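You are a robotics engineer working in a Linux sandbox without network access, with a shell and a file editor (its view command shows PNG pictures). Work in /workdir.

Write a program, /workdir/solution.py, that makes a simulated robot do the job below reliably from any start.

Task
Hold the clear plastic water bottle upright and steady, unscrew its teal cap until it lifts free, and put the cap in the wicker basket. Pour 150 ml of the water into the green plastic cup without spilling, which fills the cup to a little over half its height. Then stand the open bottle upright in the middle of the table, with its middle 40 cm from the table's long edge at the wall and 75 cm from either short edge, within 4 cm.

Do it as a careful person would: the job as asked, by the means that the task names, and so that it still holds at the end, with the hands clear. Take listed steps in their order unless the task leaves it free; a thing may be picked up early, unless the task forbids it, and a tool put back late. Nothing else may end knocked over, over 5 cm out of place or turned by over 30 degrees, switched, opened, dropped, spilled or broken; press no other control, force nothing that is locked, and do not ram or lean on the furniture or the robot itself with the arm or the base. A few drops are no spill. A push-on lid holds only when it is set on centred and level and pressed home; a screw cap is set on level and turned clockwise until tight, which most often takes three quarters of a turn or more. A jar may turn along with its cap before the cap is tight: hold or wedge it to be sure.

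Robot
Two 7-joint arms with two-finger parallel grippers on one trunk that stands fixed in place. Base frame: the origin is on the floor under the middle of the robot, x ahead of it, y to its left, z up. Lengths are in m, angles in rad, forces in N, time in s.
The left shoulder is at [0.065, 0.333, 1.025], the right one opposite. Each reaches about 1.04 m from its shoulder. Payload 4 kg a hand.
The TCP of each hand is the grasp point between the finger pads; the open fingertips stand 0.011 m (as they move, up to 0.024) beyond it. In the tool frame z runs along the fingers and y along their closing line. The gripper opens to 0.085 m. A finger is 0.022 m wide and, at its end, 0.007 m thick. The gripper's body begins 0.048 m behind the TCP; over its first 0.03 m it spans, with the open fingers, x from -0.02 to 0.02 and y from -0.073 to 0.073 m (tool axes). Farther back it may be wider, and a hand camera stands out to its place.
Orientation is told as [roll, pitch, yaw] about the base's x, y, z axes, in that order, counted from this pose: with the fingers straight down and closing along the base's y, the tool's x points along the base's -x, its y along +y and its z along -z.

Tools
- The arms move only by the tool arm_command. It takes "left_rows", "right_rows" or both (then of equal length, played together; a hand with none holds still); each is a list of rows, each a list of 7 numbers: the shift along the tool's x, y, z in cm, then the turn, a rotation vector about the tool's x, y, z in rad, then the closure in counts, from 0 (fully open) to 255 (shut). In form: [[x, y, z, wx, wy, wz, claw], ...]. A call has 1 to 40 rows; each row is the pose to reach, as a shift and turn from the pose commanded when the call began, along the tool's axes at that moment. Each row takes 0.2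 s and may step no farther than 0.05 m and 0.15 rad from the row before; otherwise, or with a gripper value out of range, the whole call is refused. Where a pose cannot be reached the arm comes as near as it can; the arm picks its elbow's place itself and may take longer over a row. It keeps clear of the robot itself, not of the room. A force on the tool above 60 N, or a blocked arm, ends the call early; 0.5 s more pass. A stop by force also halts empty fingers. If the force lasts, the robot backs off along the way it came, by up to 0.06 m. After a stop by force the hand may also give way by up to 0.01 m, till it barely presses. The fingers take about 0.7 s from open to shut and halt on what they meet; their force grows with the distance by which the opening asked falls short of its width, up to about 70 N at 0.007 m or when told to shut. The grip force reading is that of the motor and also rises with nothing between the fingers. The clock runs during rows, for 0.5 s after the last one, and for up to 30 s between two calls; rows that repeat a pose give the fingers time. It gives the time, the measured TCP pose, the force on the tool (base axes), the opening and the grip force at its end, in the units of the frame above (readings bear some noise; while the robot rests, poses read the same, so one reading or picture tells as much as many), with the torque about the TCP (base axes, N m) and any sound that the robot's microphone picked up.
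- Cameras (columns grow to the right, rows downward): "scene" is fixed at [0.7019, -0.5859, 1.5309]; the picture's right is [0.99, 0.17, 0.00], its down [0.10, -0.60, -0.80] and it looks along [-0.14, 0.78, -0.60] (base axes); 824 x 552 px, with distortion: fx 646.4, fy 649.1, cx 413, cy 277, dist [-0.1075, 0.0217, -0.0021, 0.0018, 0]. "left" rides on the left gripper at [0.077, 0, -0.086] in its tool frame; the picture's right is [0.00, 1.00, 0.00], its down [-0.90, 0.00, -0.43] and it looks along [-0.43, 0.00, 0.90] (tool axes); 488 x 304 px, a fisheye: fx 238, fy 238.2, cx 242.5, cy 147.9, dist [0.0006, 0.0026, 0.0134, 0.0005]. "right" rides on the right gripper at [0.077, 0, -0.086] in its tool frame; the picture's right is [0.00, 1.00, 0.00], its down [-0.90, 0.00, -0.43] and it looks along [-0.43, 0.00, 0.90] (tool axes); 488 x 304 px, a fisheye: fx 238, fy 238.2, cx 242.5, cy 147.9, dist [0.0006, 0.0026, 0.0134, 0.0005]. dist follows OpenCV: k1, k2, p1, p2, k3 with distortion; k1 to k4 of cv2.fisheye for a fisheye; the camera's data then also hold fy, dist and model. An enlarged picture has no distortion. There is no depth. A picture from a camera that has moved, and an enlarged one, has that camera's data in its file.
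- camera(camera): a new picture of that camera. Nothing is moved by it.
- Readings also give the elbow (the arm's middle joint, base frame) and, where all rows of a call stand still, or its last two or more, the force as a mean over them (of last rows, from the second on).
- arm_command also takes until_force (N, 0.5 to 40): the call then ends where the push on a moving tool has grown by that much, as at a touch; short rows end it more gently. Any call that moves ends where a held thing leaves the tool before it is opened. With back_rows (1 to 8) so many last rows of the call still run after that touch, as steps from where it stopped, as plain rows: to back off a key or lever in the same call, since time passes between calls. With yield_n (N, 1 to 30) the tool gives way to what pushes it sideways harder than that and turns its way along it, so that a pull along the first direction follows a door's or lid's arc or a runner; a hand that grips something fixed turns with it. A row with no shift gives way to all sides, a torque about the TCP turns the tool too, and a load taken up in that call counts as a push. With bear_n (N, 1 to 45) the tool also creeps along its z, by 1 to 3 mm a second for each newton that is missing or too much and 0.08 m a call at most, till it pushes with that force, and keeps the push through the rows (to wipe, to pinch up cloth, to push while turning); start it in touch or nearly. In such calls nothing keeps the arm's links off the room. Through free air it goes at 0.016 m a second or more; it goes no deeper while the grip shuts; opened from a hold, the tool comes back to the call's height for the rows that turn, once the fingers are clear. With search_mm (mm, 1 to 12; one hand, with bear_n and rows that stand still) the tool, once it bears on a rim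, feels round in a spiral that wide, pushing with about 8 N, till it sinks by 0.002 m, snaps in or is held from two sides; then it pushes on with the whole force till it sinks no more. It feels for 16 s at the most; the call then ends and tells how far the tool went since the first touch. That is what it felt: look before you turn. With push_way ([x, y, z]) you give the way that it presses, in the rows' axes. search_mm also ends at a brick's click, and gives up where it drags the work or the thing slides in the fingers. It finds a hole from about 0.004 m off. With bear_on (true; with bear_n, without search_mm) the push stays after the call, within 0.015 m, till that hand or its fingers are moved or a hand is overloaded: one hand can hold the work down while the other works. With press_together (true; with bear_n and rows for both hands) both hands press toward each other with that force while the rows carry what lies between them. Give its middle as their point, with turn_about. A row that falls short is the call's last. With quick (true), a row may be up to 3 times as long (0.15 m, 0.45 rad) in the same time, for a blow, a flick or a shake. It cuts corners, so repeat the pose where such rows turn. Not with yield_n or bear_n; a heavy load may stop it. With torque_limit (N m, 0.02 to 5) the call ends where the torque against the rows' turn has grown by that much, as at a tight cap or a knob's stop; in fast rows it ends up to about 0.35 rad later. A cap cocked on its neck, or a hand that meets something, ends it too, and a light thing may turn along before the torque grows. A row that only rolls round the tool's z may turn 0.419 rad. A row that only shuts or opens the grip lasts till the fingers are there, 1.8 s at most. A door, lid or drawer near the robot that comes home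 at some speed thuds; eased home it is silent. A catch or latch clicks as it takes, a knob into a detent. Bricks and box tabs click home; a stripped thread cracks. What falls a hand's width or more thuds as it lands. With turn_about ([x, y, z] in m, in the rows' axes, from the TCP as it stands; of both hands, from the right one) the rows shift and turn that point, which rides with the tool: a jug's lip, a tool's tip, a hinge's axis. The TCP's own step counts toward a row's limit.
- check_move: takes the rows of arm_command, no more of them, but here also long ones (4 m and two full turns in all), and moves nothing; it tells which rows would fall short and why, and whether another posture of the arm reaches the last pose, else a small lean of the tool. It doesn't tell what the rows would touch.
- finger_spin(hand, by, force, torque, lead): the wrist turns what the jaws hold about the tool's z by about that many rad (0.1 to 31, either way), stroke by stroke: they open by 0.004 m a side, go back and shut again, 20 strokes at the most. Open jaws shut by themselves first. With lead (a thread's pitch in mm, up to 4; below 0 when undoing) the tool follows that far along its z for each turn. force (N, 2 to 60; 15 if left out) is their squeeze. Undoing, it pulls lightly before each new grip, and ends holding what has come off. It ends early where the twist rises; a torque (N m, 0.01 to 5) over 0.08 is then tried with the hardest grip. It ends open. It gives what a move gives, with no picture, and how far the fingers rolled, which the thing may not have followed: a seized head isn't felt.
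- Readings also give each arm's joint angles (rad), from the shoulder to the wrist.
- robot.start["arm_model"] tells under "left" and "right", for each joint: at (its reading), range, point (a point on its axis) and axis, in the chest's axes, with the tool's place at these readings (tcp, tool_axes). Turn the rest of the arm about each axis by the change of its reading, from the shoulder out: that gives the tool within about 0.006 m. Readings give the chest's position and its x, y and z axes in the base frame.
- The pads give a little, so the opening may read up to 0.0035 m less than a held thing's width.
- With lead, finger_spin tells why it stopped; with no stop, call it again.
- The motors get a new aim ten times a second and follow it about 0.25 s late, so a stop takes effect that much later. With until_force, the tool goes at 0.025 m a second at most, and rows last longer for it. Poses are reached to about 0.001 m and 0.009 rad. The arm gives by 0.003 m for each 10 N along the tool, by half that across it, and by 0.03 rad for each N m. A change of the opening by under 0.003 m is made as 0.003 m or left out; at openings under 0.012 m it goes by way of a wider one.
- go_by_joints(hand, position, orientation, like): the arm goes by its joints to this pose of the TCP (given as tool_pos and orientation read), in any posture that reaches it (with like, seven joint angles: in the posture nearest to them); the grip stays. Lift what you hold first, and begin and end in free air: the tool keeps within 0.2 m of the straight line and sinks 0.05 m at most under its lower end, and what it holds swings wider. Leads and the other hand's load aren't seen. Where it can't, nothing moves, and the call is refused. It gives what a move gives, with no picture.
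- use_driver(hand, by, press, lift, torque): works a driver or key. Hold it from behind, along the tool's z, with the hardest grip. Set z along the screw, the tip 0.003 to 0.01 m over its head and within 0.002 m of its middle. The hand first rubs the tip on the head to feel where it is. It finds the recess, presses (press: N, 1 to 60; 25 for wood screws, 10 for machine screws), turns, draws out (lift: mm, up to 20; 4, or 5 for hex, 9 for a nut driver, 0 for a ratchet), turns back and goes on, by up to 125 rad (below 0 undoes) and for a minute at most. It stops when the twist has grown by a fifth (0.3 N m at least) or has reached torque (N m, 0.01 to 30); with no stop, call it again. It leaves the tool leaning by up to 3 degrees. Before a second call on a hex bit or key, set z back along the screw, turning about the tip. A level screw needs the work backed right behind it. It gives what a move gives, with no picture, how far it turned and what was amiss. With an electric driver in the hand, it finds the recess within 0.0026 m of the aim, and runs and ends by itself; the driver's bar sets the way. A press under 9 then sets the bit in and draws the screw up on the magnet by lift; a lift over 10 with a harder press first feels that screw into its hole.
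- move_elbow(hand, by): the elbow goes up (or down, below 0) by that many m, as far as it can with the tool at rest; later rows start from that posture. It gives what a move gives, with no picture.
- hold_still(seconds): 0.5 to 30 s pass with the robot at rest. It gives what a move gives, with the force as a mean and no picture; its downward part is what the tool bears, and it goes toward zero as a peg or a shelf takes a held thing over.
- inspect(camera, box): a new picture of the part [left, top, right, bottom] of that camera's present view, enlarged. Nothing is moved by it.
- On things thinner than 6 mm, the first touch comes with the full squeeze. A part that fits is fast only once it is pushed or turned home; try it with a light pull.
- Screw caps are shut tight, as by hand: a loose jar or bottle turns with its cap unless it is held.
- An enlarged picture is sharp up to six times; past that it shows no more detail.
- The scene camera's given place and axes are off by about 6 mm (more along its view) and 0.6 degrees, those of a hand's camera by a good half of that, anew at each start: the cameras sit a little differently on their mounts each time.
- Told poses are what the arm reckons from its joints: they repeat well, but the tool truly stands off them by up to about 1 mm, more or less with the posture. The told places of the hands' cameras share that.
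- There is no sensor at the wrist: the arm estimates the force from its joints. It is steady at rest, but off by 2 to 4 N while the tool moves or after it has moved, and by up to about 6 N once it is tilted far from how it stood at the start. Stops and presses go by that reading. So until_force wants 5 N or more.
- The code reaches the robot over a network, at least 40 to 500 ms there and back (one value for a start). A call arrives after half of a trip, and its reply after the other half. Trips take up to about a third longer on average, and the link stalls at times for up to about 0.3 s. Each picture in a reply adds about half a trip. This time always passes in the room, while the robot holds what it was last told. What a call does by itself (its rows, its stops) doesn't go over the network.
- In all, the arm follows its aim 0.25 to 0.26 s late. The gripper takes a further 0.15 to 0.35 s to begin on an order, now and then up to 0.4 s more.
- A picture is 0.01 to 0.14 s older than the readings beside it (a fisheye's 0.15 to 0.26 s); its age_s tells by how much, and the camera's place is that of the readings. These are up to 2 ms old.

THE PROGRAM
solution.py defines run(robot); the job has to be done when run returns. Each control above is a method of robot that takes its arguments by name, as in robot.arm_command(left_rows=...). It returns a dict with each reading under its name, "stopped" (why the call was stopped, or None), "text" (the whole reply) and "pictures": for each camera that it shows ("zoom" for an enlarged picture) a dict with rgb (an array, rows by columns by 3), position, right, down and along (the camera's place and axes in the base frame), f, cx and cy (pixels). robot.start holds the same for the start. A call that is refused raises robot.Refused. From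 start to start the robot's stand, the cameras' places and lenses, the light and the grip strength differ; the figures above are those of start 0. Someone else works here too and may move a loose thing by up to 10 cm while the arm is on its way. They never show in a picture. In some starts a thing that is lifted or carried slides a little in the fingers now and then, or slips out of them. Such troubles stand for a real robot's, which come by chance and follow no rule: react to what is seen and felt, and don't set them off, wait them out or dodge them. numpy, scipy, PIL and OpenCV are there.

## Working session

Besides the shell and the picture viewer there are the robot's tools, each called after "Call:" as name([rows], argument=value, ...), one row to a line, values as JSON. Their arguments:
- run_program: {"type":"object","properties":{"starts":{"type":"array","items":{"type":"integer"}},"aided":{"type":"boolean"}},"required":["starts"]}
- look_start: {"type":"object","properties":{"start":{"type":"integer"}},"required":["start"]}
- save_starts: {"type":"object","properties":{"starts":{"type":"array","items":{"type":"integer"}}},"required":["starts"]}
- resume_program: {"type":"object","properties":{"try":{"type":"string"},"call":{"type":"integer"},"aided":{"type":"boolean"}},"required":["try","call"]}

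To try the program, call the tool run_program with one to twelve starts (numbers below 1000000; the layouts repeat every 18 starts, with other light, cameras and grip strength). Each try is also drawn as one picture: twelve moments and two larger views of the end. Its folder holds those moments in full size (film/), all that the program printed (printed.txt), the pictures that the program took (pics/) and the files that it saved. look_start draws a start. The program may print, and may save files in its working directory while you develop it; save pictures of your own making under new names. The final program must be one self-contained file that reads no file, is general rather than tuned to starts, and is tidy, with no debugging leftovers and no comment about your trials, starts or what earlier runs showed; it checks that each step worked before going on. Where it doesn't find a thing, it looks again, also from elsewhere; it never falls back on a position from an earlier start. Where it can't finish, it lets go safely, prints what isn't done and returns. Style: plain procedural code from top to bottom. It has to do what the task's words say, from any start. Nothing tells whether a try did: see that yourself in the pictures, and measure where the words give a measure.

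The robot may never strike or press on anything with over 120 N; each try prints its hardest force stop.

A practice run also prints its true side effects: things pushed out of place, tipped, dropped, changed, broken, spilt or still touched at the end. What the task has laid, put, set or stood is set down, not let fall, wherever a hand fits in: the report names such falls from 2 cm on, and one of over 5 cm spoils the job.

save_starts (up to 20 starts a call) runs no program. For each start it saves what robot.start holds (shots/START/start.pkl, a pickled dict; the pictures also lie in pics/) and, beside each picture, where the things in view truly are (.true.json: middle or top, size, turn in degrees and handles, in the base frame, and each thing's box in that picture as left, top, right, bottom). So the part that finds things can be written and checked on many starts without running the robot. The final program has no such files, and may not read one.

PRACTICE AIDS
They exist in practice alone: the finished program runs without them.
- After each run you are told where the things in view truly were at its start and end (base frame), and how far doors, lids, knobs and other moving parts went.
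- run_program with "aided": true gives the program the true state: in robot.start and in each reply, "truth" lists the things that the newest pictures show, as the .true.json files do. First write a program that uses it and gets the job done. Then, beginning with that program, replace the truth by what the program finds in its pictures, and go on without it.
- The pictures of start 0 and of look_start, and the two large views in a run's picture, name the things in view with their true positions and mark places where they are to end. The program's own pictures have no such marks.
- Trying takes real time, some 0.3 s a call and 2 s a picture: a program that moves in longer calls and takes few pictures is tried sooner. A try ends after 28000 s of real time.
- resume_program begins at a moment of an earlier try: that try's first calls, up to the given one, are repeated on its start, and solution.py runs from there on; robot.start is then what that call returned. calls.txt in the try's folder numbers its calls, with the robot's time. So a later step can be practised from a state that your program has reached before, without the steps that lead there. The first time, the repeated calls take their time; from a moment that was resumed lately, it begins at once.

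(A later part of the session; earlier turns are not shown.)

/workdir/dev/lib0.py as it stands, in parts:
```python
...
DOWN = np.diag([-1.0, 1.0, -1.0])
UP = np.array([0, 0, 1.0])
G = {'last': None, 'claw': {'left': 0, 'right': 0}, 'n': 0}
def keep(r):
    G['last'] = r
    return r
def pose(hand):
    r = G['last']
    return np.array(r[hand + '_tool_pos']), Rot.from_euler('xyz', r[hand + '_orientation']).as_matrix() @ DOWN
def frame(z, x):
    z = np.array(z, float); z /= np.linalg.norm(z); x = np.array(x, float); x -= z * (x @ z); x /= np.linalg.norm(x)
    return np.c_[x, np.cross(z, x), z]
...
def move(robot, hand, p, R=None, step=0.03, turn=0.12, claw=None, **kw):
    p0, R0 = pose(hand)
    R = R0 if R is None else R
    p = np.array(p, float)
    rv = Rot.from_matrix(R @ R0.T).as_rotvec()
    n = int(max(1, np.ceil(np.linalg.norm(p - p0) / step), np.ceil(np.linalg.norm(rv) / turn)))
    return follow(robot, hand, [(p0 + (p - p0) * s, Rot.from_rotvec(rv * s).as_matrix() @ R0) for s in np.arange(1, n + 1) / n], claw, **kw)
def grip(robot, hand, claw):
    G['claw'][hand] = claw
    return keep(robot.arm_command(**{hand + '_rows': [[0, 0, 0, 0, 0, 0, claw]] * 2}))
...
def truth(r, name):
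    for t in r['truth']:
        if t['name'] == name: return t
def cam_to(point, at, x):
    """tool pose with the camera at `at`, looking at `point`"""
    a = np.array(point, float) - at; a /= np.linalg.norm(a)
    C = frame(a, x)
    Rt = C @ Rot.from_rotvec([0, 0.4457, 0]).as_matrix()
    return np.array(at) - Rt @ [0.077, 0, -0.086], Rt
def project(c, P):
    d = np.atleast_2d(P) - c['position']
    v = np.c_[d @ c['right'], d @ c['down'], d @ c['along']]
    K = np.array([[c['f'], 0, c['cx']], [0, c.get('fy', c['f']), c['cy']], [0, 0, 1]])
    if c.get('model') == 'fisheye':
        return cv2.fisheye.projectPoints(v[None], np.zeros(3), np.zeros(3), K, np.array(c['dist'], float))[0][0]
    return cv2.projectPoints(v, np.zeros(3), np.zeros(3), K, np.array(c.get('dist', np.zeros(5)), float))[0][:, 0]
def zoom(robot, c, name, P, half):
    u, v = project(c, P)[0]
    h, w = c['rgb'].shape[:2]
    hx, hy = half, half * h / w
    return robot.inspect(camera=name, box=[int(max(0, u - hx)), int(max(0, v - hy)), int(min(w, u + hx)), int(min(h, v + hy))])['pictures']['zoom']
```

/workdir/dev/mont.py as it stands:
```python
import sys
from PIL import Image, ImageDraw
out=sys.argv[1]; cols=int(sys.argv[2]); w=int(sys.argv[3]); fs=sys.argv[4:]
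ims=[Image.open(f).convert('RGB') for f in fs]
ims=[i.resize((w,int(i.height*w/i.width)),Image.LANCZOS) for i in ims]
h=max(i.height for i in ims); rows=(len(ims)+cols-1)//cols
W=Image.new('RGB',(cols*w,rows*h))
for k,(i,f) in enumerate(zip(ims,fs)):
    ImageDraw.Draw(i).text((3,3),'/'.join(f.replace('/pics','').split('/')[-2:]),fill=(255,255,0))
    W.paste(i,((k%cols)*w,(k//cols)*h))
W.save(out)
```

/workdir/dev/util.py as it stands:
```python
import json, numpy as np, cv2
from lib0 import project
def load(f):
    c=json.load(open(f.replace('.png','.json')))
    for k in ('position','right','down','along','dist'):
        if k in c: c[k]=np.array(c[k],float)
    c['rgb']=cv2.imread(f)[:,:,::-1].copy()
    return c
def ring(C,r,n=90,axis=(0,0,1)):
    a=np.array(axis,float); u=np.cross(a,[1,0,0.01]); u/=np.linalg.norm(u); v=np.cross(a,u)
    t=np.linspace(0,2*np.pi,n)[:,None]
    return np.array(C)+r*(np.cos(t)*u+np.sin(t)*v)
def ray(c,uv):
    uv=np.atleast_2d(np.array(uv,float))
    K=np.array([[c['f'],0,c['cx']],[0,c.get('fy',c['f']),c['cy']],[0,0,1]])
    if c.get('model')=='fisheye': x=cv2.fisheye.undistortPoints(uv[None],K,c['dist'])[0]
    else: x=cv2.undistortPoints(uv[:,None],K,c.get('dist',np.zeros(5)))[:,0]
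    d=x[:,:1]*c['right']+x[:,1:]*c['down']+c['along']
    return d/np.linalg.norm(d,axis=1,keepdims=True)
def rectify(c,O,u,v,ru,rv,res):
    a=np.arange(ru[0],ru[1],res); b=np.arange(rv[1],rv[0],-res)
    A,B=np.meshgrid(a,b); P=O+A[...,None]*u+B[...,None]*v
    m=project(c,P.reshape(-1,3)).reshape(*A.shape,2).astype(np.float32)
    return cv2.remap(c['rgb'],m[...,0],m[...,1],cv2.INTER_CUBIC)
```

Call:
resume_program(try="007_start0", call=46, aided=true)

```text
start 0: the program ran to its end; ended at 166 s after 81 calls; force stops 0; side effects: water bottle is still touched; picture: runs/009_start0/film.png
truly, at the start (base frame, m): water bottle middle [0.67, 0.12, 0.906], turned -90.0 degrees; plastic cup middle [0.67, -0.08, 0.84], turned -90.0 degrees; wooden table top [0.85, 0.15, 0.79], turned -90.0 degrees; bottle cap middle [0.67, 0.12, 1.018], turned -90.0 degrees
truly, at the end (base frame, m): water bottle middle [0.694, -0.238, 0.901], turned -117.0 degrees; plastic cup middle [0.67, -0.08, 0.84], turned -90.0 degrees; wooden table top [0.85, 0.15, 0.79], turned -90.0 degrees; wet wipe middle [0.701, -0.395, 0.826], its own corners [[0.641, -0.368, 0.816], [0.762, -0.383, 0.816], [0.766, -0.347, 0.827], [0.654, -0.357, 0.831]], 47% lying open; wet wipes pack middle [0.697, -0.408, 0.812], turned -7.0 degrees; wipes lid middle [0.689, -0.471, 0.845], turned to 163.2 degrees (shut 0.0, open 172.0)
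truly, parts that move: wipes lid turns from 0 (shut) to 172 (open) degrees: 163.2 at the start, 163.2 to 163.2 on the way, 163.2 at the end
120 88 [-0.0357  0.1002 -0.0085]
120 70 [-0.0065  0.0466 -0.007 ]
120 62 [ 0.0051  0.0156 -0.0078]
103.3 [0.4, 1.4, -4.6] 90.68754935415699
104.5 [0.13, 1.04, -4.38]
106.0 [0.13, 1.02, -4.07]
107.6 [0.12, 1.03, -3.88]
109.1 [0.12, 1.03, -3.76]
110.6 [0.11, 1.02, -3.68]
112.1 [0.12, 1.02, -3.62]
113.7 [0.12, 1.01, -3.6]
115.2 [0.09, 1.01, -3.57]
116.7 [0.11, 1.03, -3.54]
118.2 [0.12, 1.03, -3.52]
119.7 [0.13, 1.04, -3.53]
121.2 [0.12, 1.03, -3.5]
122.8 [0.11, 1.02, -3.49]
124.3 [0.12, 1.0, -3.48]
127.3 [0.12, 1.0, -3.46]
130.3 [0.1, 1.0, -3.46]
133.3 [0.13, 1.0, -3.49]
136.4 [0.15, 0.96, -3.51]
139.4 [0.16, 0.95, -3.49]
142.4 [0.16, 0.96, -3.49]
145.4 [0.15, 0.96, -3.49]
148.4 [0.14, 0.96, -3.48]
120 88 [-0.0404  0.0939 -0.0077]
120 70 [-0.0107  0.0407 -0.0064]
120 50 [-0.0004 -0.0002 -0.0006]
170 60 [ 0.0033  0.0159 -0.0032]
100 60 [-0.012  -0.0076 -0.0012]
```

```bash
cd /workdir/runs/009_start0/pics; Z=($(ls *zoom.png)); echo ${Z[@]}; python3 /workdir/dev/mont.py /tmp/a.png 5 390 ${Z[0]} ${Z[1]} ${Z[2]} ${Z[3]} ${Z[4]} ${Z[5]} ${Z[6]} ${Z[7]} ${Z[9]} ${Z[12]} ${Z[18]} ${Z[26]} ${Z[27]} ${Z[28]} ${Z[29]} ${Z[30]} ${Z[31]} ${Z[32]}
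```

```text
070_zoom.png 073_zoom.png 076_zoom.png 080_zoom.png 082_zoom.png 085_zoom.png 087_zoom.png 090_zoom.png 092_zoom.png 094_zoom.png 096_zoom.png 099_zoom.png 101_zoom.png 103_zoom.png 105_zoom.png 108_zoom.png 110_zoom.png 112_zoom.png 114_zoom.png 117_zoom.png 119_zoom.png 121_zoom.png 124_zoom.png 126_zoom.png 128_zoom.png 131_zoom.png 133_zoom.png 138_zoom.png 141_zoom.png 144_zoom.png 147_zoom.png 151_zoom.png 154_zoom.png
```

View /tmp/a.png

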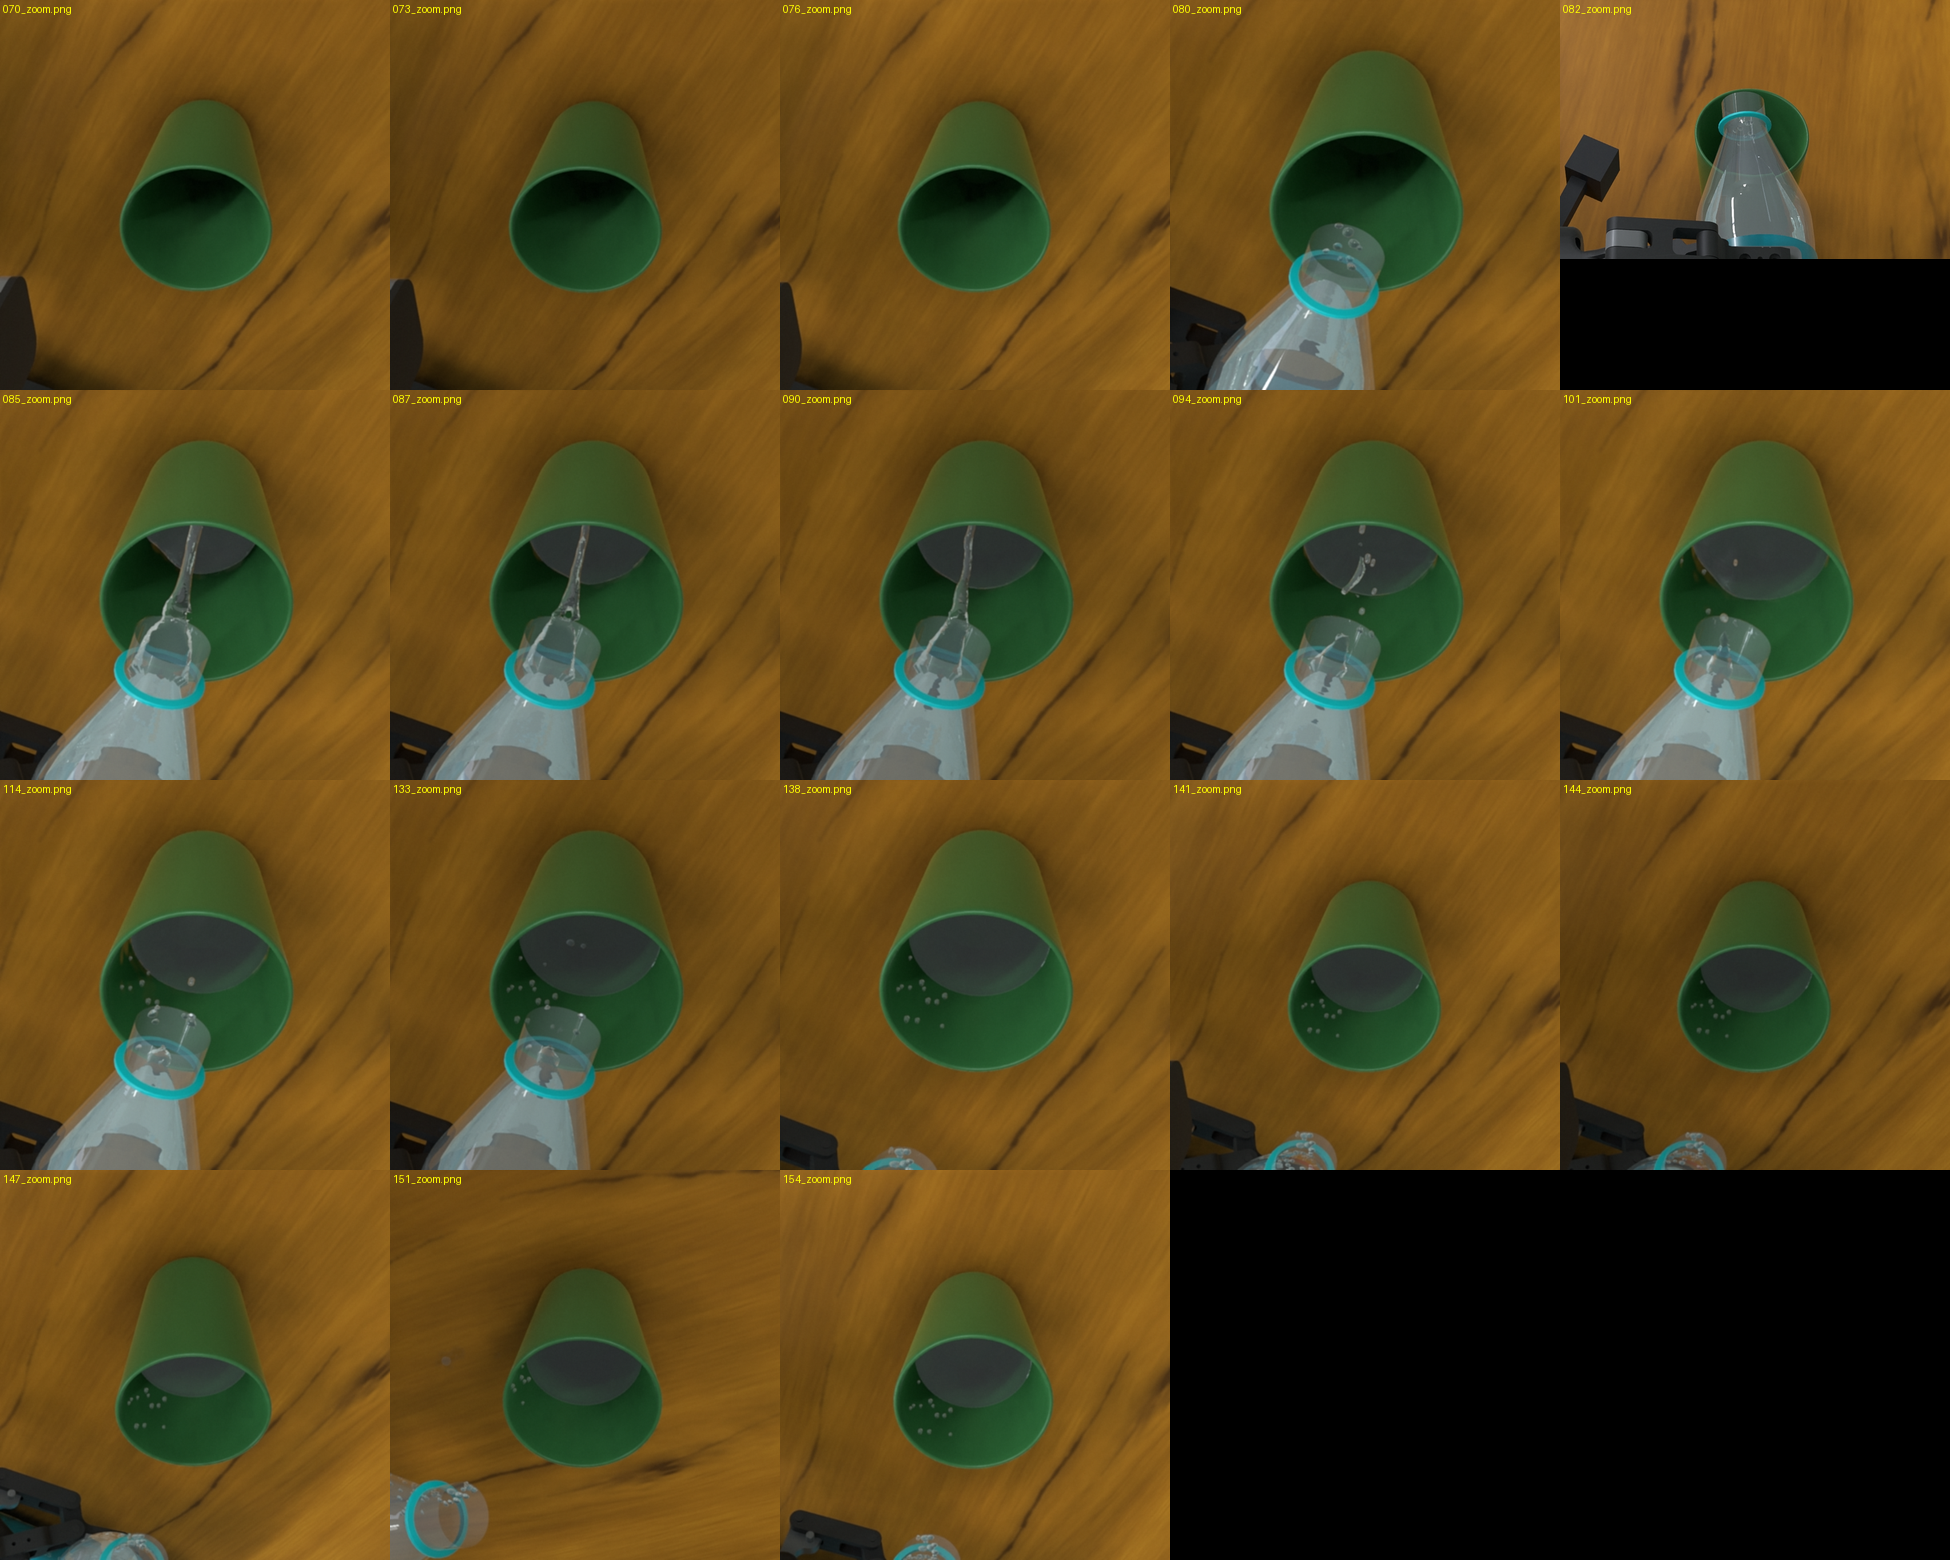

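```bash
cd /workdir/dev; cat > cupcal.py <<'EOF'
from util import *
from scipy.optimize import least_squares
from scipy.ndimage import map_coordinates
from scipy.spatial.transform import Rotation as Rot
np.set_printoptions(precision=4,suppress=True,linewidth=170)
D='/workdir/runs/009_start0/pics/'
def outline(c):
    f=c['rgb'].astype(float); g=(f[...,1]-f[...,0])/(f.sum(2)+10)
    g=cv2.GaussianBlur(g,(0,0),0.8)
    big=cv2.resize(g,None,fx=3,fy=3,interpolation=cv2.INTER_CUBIC)
    m=((big>-0.03)&(cv2.resize(f[...,2]<0.8*f[...,1],None,fx=3,fy=3,interpolation=0) if False else True)).astype(np.uint8)
    cs,_=cv2.findContours(m,cv2.RETR_EXTERNAL,cv2.CHAIN_APPROX_NONE)
    k=max(cs,key=cv2.contourArea)[:,0].astype(float)
    return ((k+.5)/3-.5)[::12]
def hull(c,P,rt,rb,H=0.1):
    pts=np.vstack([project(c,ring(P+[0,0,H-0.0007],rt,180)),project(c,ring(P+[0,0,0.001],rb,180))]).astype(np.float32)
    return cv2.convexHull(pts)
def moved(c,e):
    c=dict(c); A=np.c_[c['right'],c['down'],c['along']]
    c['position']=c['position']+A@e[:3]; A=A@Rot.from_rotvec(e[3:]).as_matrix()
    c['right'],c['down'],c['along']=A.T
    return c
if __name__=='__main__':
  cs=[load(D+f'{n:03d}_zoom.png') for n in (70,76,138,141,147,151,154)]
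  os_=[outline(c) for c in cs]
  C=np.array([.67,-.08,.79])
  def f(x,c,o):
    h=hull(c,x[:3],x[3],x[4])
    return np.array([cv2.pointPolygonTest(h,(float(u),float(v)),True) for u,v in o])
  for c,o in zip(cs,os_):
    s=least_squares(f,[*C,.0365,.027],args=(c,o),loss='soft_l1',diff_step=None,x_scale=.001,jac='3-point') if False else least_squares(lambda y:f(np.r_[C,.0365,.027]+(y-10)*1e-3,c,o),np.ones(5)*10,diff_step=.005,loss='soft_l1')
    x=np.r_[C,.0365,.027]+(s.x-10)*1e-3
    print(x,np.std(s.fun),c['position'])
  def g(y):
    y=(y-10)*1e-3
    return np.concatenate([f(np.r_[C,.0365+y[0],.027+y[1]],moved(c,y[2:]),o) for c,o in zip(cs,os_)]+[y[2:5]/.003,y[5:]/.006])
  s=least_squares(g,np.ones(8)*10,diff_step=.005,loss='soft_l1'); print((s.x-10),np.std(s.fun))
EOF
python3 cupcal.py
```

```text
[ 0.6679 -0.0775  0.8003  0.0355  0.0259] 0.5036336388028083 [0.6058 0.068  1.1234]
[ 0.6676 -0.0778  0.8003  0.0355  0.0259] 0.5123618111515077 [0.601  0.0617 1.1256]
[ 0.6677 -0.0781  0.8     0.0355  0.0261] 0.6685952104795939 [0.601  0.0616 1.1257]
[ 0.6675 -0.078   0.8002  0.0355  0.0259] 0.5471379380536658 [0.6011 0.0614 1.1247]
[ 0.668  -0.0795  0.7963  0.0359  0.027 ] 0.4660643648928758 [0.5732 0.0863 1.0907]
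[ 0.6687 -0.081   0.7964  0.0361  0.0269] 0.32821918321303695 [ 0.5266 -0.022   1.1139]
[ 0.6675 -0.0775  0.8009  0.0353  0.0257] 0.5992469870249267 [0.613  0.0551 1.1176]
[ -0.122   -0.2134   1.2414  -5.8607   3.8935 -10.0579   0.5169   7.3354] 0.5826549672829355
```

```bash
cd /workdir/dev; python3 -c "
from cupcal import *
out=[]
for n in (138,147,151):
    c=load(D+f'{n:03d}_zoom.png'); o=outline(c)
    im=cv2.resize(cv2.convertScaleAbs(c['rgb'],alpha=2),None,fx=2,fy=2,interpolation=cv2.INTER_CUBIC)
    C=np.array([.67,-.08,.79])
    for z,r in ((.1,.0365),(0,.027)):
        p=project(c,ring(C+[0,0,z],r,60))*2+.5
        for u,v in p: cv2.circle(im,(int(u),int(v)),1,(255,0,0),-1)
    for u,v in o*2+.5: cv2.circle(im,(int(u),int(v)),1,(0,0,255),-1)
    out.append(im[80:800,200:780])
cv2.imwrite('/tmp/a.png',np.hstack(out)[:,:,::-1])
"
```

```text
(no output)
```

View /tmp/a.png

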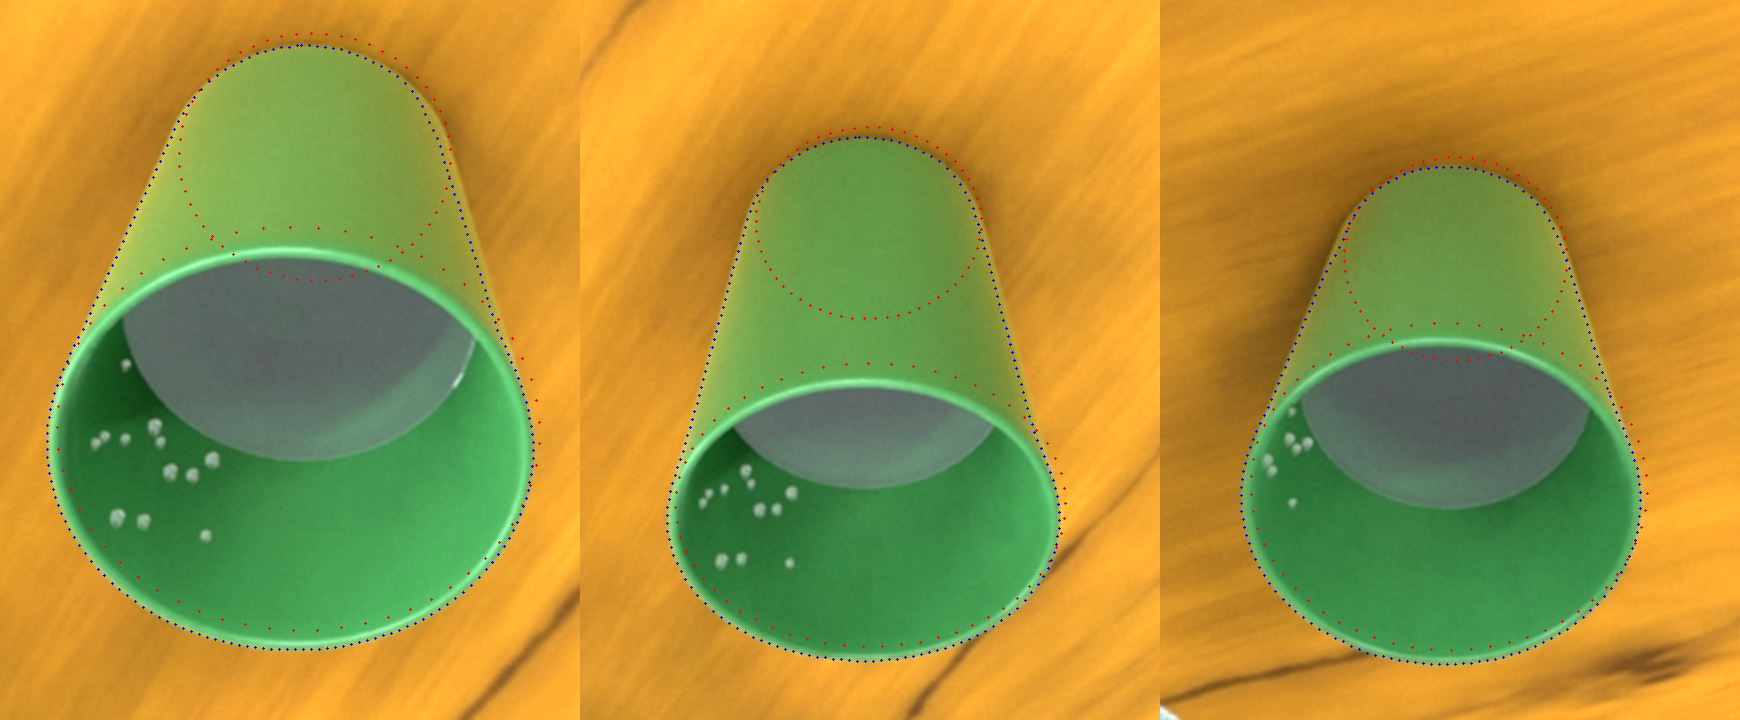

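```bash
cd /workdir/dev; cat > cupcal2.py <<'EOF'
from cupcal import *
def crest(c,P,r):
    f=cv2.GaussianBlur(c['rgb'][...,1].astype(float),(0,0),.7)
    for it in range(4):
        t=np.linspace(0,2*np.pi,120,endpoint=False); u=np.c_[np.cos(t),np.sin(t),0*t]
        w=.008 if it==0 else .003
        rr=r+np.arange(-w,w,.0001)
        m=project(c,(P+u[:,None]*rr[None,:,None]).reshape(-1,3)).reshape(len(t),len(rr),2)
        s=map_coordinates(f,[m[...,1],m[...,0]],order=1)
        k=10
        rid=np.minimum(s[:,k:-k]-s[:,:-2*k],s[:,k:-k]-s[:,2*k:])
        best=rr[k:-k][rid.argmax(1)]
        A=np.c_[u[:,:2],np.ones(len(t))]
        x=least_squares(lambda x:A@x-(best-r),np.zeros(3),loss='cauchy',f_scale=.0004).x
        P=P+[x[0],x[1],0]; r+=x[2]
    return P,r,np.median(abs(A@x-(best-r+x[2])))
def water(c,P,r):
    f=cv2.GaussianBlur(c['rgb'].astype(float),(0,0),1); g=(f[...,1]-f[...,0])/(f.sum(2)+10)
    m=((abs(g)<.07)&(f[...,2]>.75*f[...,1])).astype(np.uint8)
    ins=np.zeros_like(m); cv2.fillPoly(ins,[project(c,ring(P,r-.003)).astype(np.int32)],1)
    m=cv2.morphologyEx(m*ins,cv2.MORPH_OPEN,np.ones((5,5)))
    m2=((g<.13)).astype(np.uint8)*ins
    m=cv2.morphologyEx(m2,cv2.MORPH_OPEN,np.ones((5,5)))
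    cs,_=cv2.findContours(m,cv2.RETR_EXTERNAL,cv2.CHAIN_APPROX_NONE)
    k=min([k for k in cs if cv2.contourArea(k)>500],key=lambda k:k[:,0,1].min())[:,0]
    ok=cv2.erode(ins,np.ones((7,7)))[k[:,1],k[:,0]]>0; k=k[ok].astype(float)
    d=ray(c,k)
    def res(x,rfix=None):
        s=(P[2]-x[0]-c['position'][2])/d[:,2]; q=c['position']+d*s[:,None]
        return np.linalg.norm(q[:,:2]-P[:2],axis=1)-(x[1] if rfix is None else rfix(x[0]))
    s=least_squares(res,[.05,.03],loss='cauchy',f_scale=.0003)
    s2=least_squares(res,[.05],loss='cauchy',f_scale=.0003,args=(lambda dp:r-.0009-.088*dp,))
    return s.x,np.median(abs(s.fun)),s2.x
if __name__=='__main__':
  import glob
  for f in sorted(glob.glob(D+'*zoom.png'))[5:]+[D.replace('009','008')+f'{n}_zoom.png' for n in (150,157,160)]:
    c=load(f); P,r,e=crest(c,np.array([.669,-.083,.8895]),.0355)
    w=water(c,P,r)
    print(f[-12:],P,round(r,4),round(e,5),w[0],round(w[1],5),w[2])
EOF
python3 cupcal2.py
```

```text
085_zoom.png [ 0.6704 -0.0837  0.8895] 0.0362 0.0001 [0.0007 0.0137] 0.00626 [0.0508]
087_zoom.png [ 0.6704 -0.0837  0.8895] 0.0362 0.0001 [0.0596 0.028 ] 0.00919 [0.063]
090_zoom.png [ 0.6704 -0.0837  0.8895] 0.0361 0.0001 [0.0551 0.028 ] 0.00698 [0.0587]
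092_zoom.png [ 0.6704 -0.0837  0.8895] 0.0362 0.0001 [0.0558 0.0306] 0.00589 [0.0554]
094_zoom.png [ 0.6704 -0.0837  0.8895] 0.0362 0.0001 [0.0543 0.031 ] 0.00023 [0.0534]
096_zoom.png [ 0.6704 -0.0837  0.8895] 0.0361 0.0001 [0.0545 0.0325] 0.0002 [0.0516]
099_zoom.png [ 0.6704 -0.0837  0.8895] 0.0362 0.0001 [0.0537 0.0322] 0.00028 [0.0512]
101_zoom.png [ 0.6704 -0.0838  0.8895] 0.0362 0.0001 [0.0517 0.0314] 0.00027 [0.0506]
103_zoom.png [ 0.6704 -0.0837  0.8895] 0.0362 0.0001 [0.0524 0.0325] 0.00021 [0.0497]
105_zoom.png [ 0.6704 -0.0837  0.8895] 0.0361 0.0001 [0.0499 0.0312] 0.00032 [0.0494]
108_zoom.png [ 0.6704 -0.0837  0.8895] 0.0362 0.0001 [0.0511 0.0321] 0.00026 [0.0493]
110_zoom.png [ 0.6704 -0.0837  0.8895] 0.0362 0.0001 [0.0504 0.0318] 0.00024 [0.0489]
112_zoom.png [ 0.6704 -0.0837  0.8895] 0.0362 0.0001 [0.049  0.0312] 0.00021 [0.0486]
114_zoom.png [ 0.6704 -0.0837  0.8895] 0.0362 0.0001 [0.0505 0.0322] 0.00023 [0.0485]
117_zoom.png [ 0.6704 -0.0838  0.8895] 0.0362 0.0001 [0.0483 0.0311] 0.01058 [0.0085]
119_zoom.png [ 0.6704 -0.0837  0.8895] 0.0362 0.0001 [0.0484 0.0321] 0.00021 [0.0468]
121_zoom.png [ 0.6704 -0.0837  0.8895] 0.0362 0.0001 [0.0474 0.0318] 0.00014 [0.0463]
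124_zoom.png [ 0.6704 -0.0837  0.8895] 0.0362 0.0001 [0.0464 0.0313] 0.00014 [0.0463]
126_zoom.png [ 0.6704 -0.0837  0.8895] 0.0362 0.0001 [0.0461 0.031 ] 0.00014 [0.0463]
128_zoom.png [ 0.6704 -0.0837  0.8895] 0.0362 0.0001 [0.0458 0.0308] 0.00014 [0.0464]
131_zoom.png [ 0.6704 -0.0837  0.8895] 0.0362 0.0001 [0.0459 0.0309] 0.00014 [0.0463]
133_zoom.png [ 0.6704 -0.0837  0.8895] 0.0362 0.0001 [0.0458 0.0308] 0.00014 [0.0464]
138_zoom.png [ 0.6702 -0.0839  0.8895] 0.0361 0.0001 [0.0459 0.0309] 0.00015 [0.0463]
141_zoom.png [ 0.6701 -0.0839  0.8895] 0.0361 0.0001 [0.0466 0.0313] 0.00014 [0.0464]
144_zoom.png [ 0.6701 -0.0839  0.8895] 0.0361 0.0001 [0.046  0.0309] 0.00016 [0.0464]
147_zoom.png [ 0.6704 -0.0844  0.8895] 0.0363 0.0001 [0.0474 0.0318] 0.00021 [0.0467]
151_zoom.png [ 0.6724 -0.0824  0.8895] 0.0362 9e-05 [0.046 0.031] 0.00012 [0.0464]
154_zoom.png [ 0.6699 -0.0838  0.8895] 0.0361 0.0001 [0.0459 0.0309] 0.00017 [0.0463]
150_zoom.png [ 0.6704 -0.0843  0.8895] 0.0363 0.0001 [0.0744 0.0304] 0.0003 [0.0723]
157_zoom.png [ 0.6704 -0.0843  0.8895] 0.0363 0.0001 [0.0695 0.0323] 0.00035 [0.0656]
160_zoom.png [ 0.6704 -0.0843  0.8895] 0.0363 0.0001 [0.0682 0.0324] 0.00015 [0.0644]
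```

```bash
cd /workdir/dev; cat > e7.py <<'EOF'
def run(robot):
    keep(robot.hold_still(seconds=0.5))
    G['claw'] = {'left': 0, 'right': 72}
    C = np.array([0.67, -0.08, 0.79]); T = C + UP * 0.07
    yaw = np.radians(10); d = np.array([np.cos(yaw), np.sin(yaw), 0]); side = -np.cross(d, UP)
    Rp = frame(d, UP)
    move(robot, 'left', [0.55, 0.2, 1.1], DOWN)
    B = np.array([0.68, -0.22, 0.79])
    move(robot, 'right', B + UP * 0.12, Rp, turn=0.05)
    move(robot, 'right', B + UP * 0.1, Rp, step=0.004)
    keep(robot.hold_still(seconds=15))
    c = robot.camera(camera='right')['pictures']['right']
    grip(robot, 'right', 0)
    move(robot, 'right', B + UP * 0.1 - d * 0.08, Rp, step=0.02)
    c = robot.camera(camera='right')['pictures']['right']
    zoom(robot, c, 'right', B + UP * 0.08, 90)
    move(robot, 'right', B + UP * 0.07 - d * 0.12, Rp, step=0.02)
    c = robot.camera(camera='right')['pictures']['right']
    zoom(robot, c, 'right', B + UP * 0.08, 80)
    zoom(robot, c, 'right', B + UP * 0.17, 90)
    r = robot.camera(camera='scene'); print(truth(r, 'water bottle'))
    # cup from straight above with the right camera
    move(robot, 'right', B + UP * 0.3 - d * 0.15, Rp)
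    for el, dist in ((89, 0.25), (70, 0.25), (45, 0.25)):
        at = T + dist * np.array([-np.cos(np.radians(el)), 0, np.sin(np.radians(el))])
        p, R = cam_to(T, at, [1, 0, 0])
        move(robot, 'right', p, R); print(pose('right')[0] - p)
        c = robot.camera(camera='right')['pictures']['right']
        zoom(robot, c, 'right', T + UP * 0.02, 70)
EOF
cat lib0.py e7.py > ../solution.py; tail -3 ../runs/009_start0/calls.txt
```

```text
125 165.2 s arm_command
126 165.4 s camera
127 165.8 s inspect
```

Call:
resume_program(try="009_start0", call=127, aided=true)

```text
start 0: the program ran to its end; ended at 206 s after 25 calls; force stops 0; side effects: none; picture: runs/010_start0/film.png
truly, at the start (base frame, m): water bottle middle [0.67, 0.12, 0.906], turned -90.0 degrees; plastic cup middle [0.67, -0.08, 0.84], turned -90.0 degrees; wooden table top [0.85, 0.15, 0.79], turned -90.0 degrees; bottle cap middle [0.67, 0.12, 1.018], turned -90.0 degrees
truly, at the end (base frame, m): water bottle middle [0.681, -0.219, 0.906], turned -95.0 degrees; plastic cup middle [0.67, -0.08, 0.84], turned -90.0 degrees; wooden table top [0.85, 0.15, 0.79], turned -90.0 degrees; wet wipe middle [0.701, -0.395, 0.826], its own corners [[0.641, -0.368, 0.816], [0.762, -0.383, 0.816], [0.766, -0.347, 0.827], [0.654, -0.357, 0.831]], 47% lying open; wet wipes pack middle [0.697, -0.408, 0.812], turned -7.0 degrees; wipes lid middle [0.689, -0.471, 0.845], turned to 163.2 degrees (shut 0.0, open 172.0); wicker basket middle [0.65, 0.4, 0.845], turned 0.0 degrees
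truly, parts that move: wipes lid turns from 0 (shut) to 172 (open) degrees: 163.2 at the start, 163.2 to 163.2 on the way, 163.2 at the end
{'name': 'water bottle', 'centre': [0.681, -0.219, 0.906], 'size': [0.068, 0.068, 0.233], 'yaw': -95.0, 'tilt': 0, 'foot_top_z': [0.79, 1.023]}
[-0.0731 -0.1598 -0.1208]
[-0.028  -0.1573 -0.1019]
[ 0.0155 -0.148  -0.0551]
```

```bash
cd /workdir/runs/010_start0/pics; ls *.png; python3 /workdir/dev/mont.py /tmp/a.png 3 620 $(ls *.png | grep -v scene | head -6) ../../003_start0/pics/011_right.png $(ls *zoom.png | tail -2)
```

```text
156_zoom.png
164_right.png
167_right.png
168_zoom.png
170_right.png
171_zoom.png
172_zoom.png
173_scene.png
176_right.png
177_zoom.png
179_right.png
180_zoom.png
182_right.png
183_zoom.png
```

View /tmp/a.png

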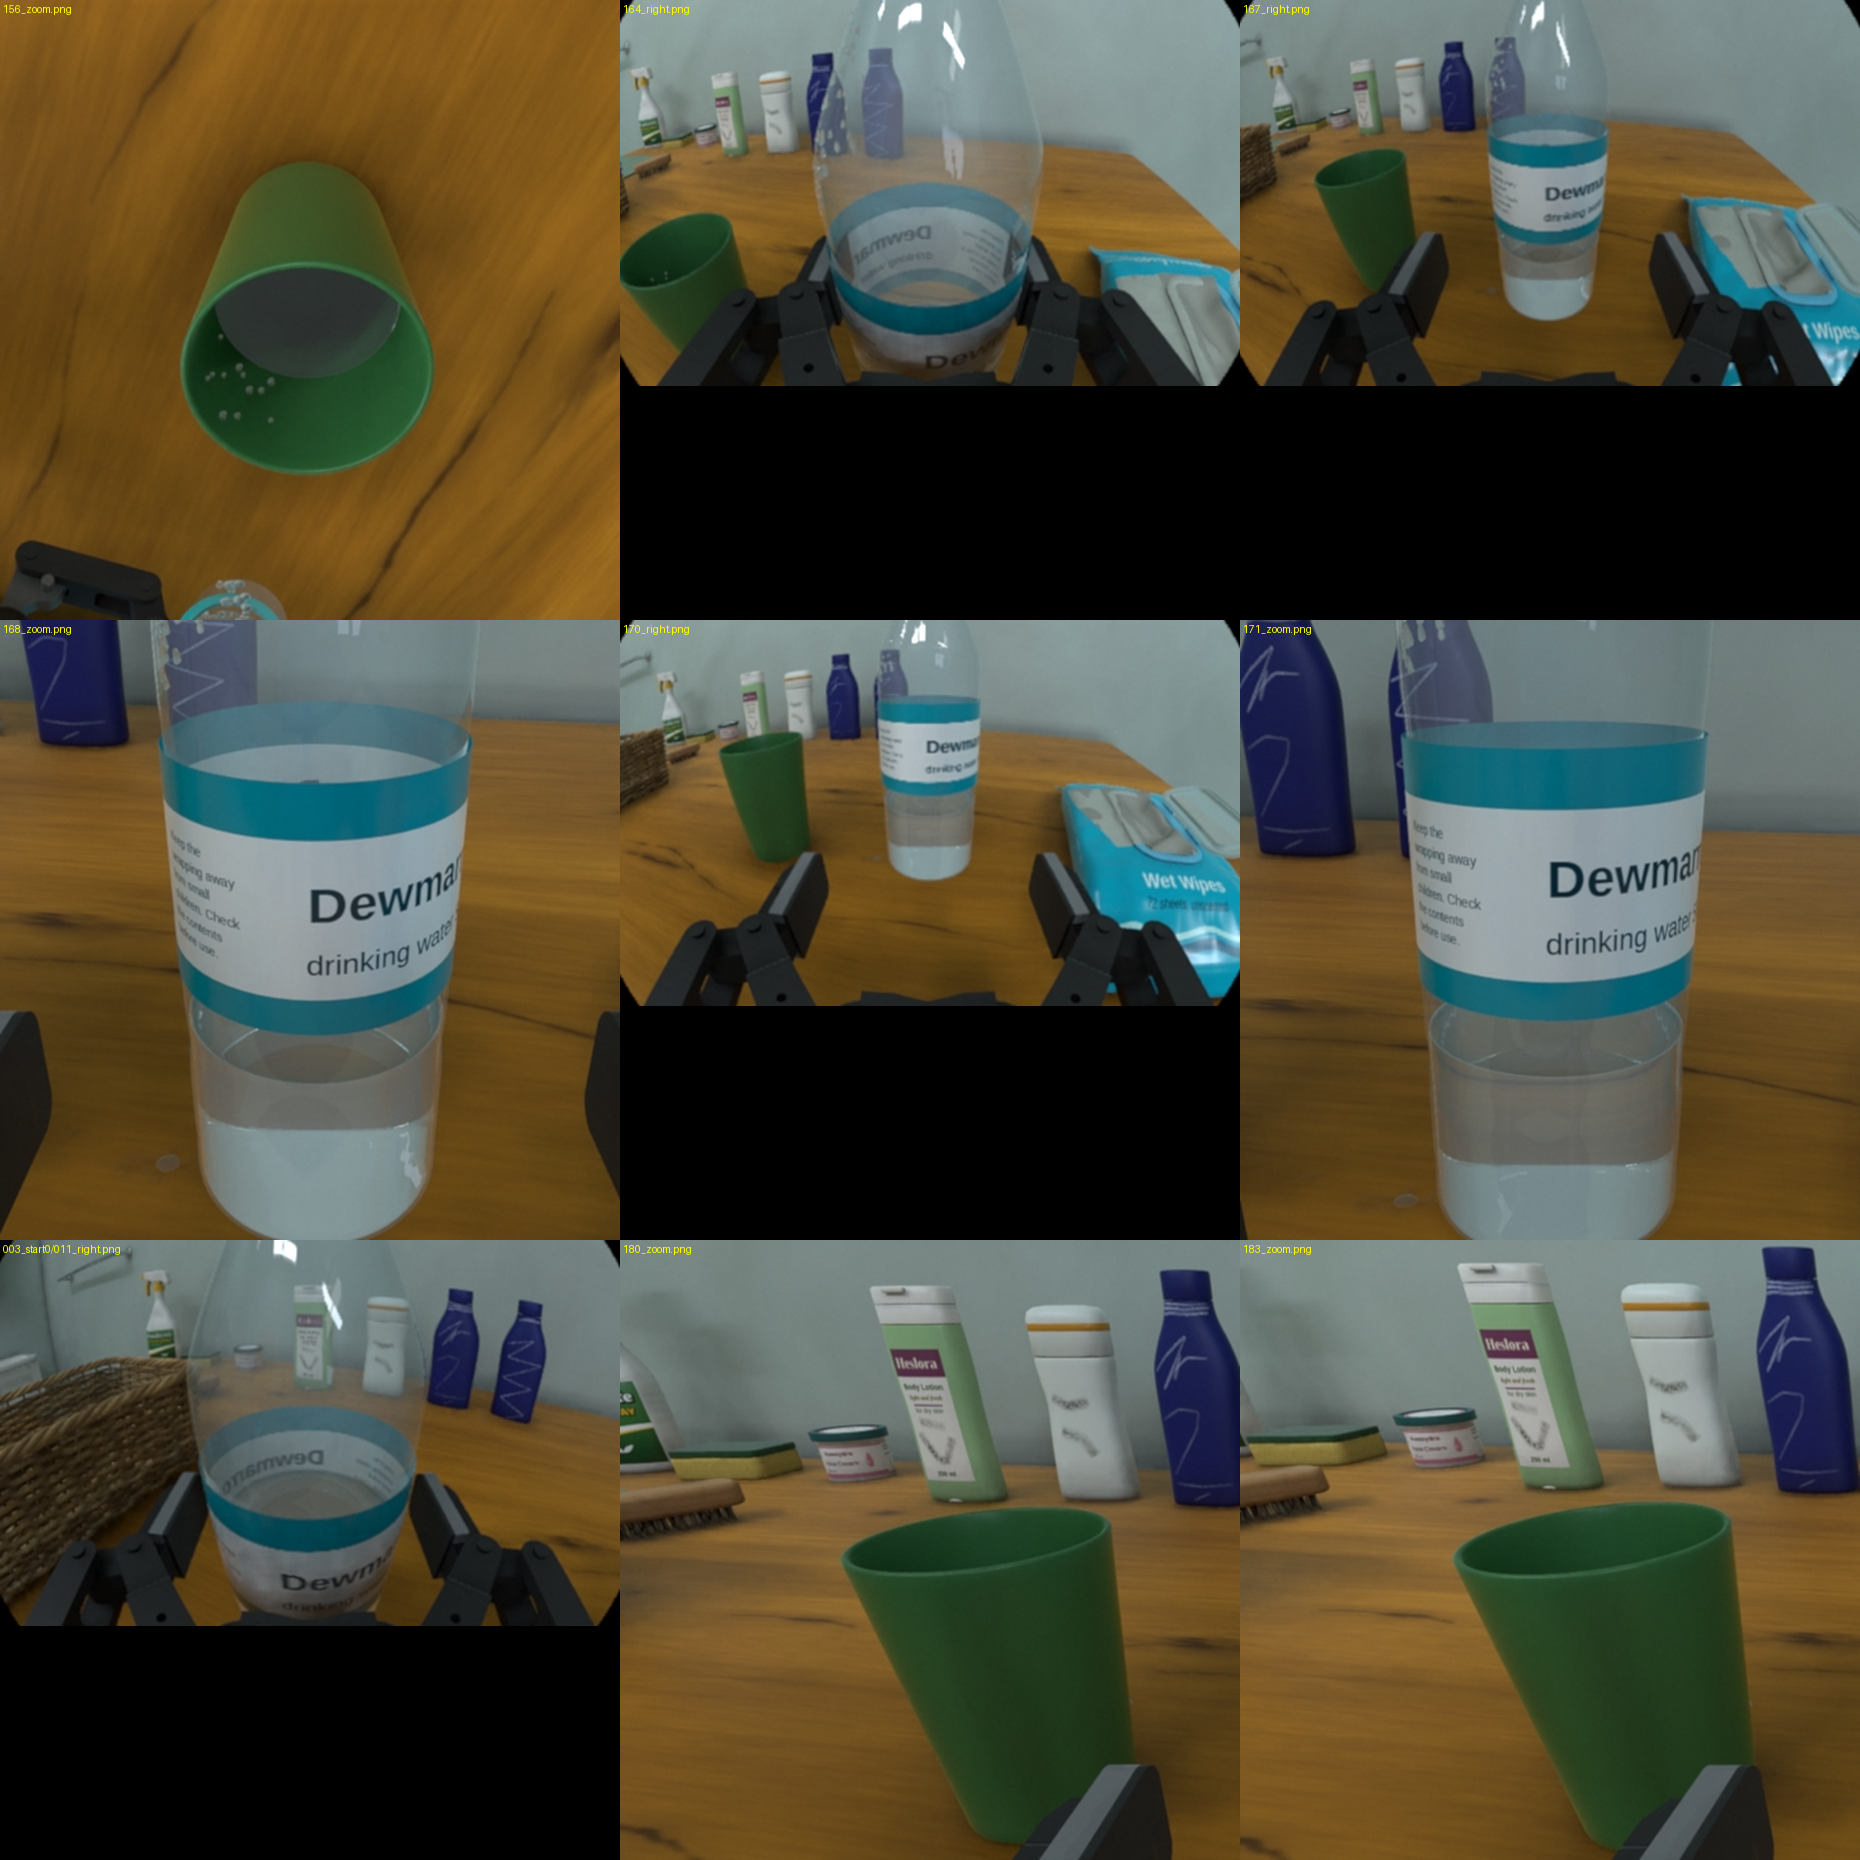

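```bash
cd /workdir/dev; cat > botlev.py <<'EOF'
from util import *
def unwrap(c,B,r,a0,zr,res=.0002):
    d=B-c['position']; base=np.arctan2(d[1],d[0])+a0
    a=base+np.linspace(-1.2,1.2,300); z=np.arange(zr[1],zr[0],-res)
    A,Z=np.meshgrid(a,z); P=B+np.stack([r*np.cos(A),r*np.sin(A),Z],-1)
    m=project(c,P.reshape(-1,3)).reshape(*A.shape,2).astype(np.float32)
    im=cv2.convertScaleAbs(cv2.remap(c['rgb'],m[...,0],m[...,1],cv2.INTER_CUBIC),alpha=1.6)
    for k in range(int(zr[0]*1000),int(zr[1]*1000),5):
        y=int((zr[1]-k/1000)/res); cv2.line(im,(140,y),(150,y),(255,255,0),1); cv2.putText(im,str(k),(0,y+4),0,.4,(255,255,0),1)
    return im
R='/workdir/runs/'
out=[]
for f,B,as_ in (('003_start0/pics/011_right.png',[.67,.12,.79],(0,np.pi)),('002_start0/pics/001_zoom.png',[.67,.12,.79],(0,np.pi)),('010_start0/pics/168_zoom.png',[.681,-.219,.79],(np.pi,)),('010_start0/pics/171_zoom.png',[.681,-.219,.79],(np.pi,))):
    c=load(R+f)
    for a in as_: out.append(unwrap(c,np.array(B),.034,a,(0.03,.15)))
cv2.imwrite('/tmp/a.png',np.hstack(out)[:,:,::-1])
EOF
python3 botlev.py
```

```text
(no output)
```

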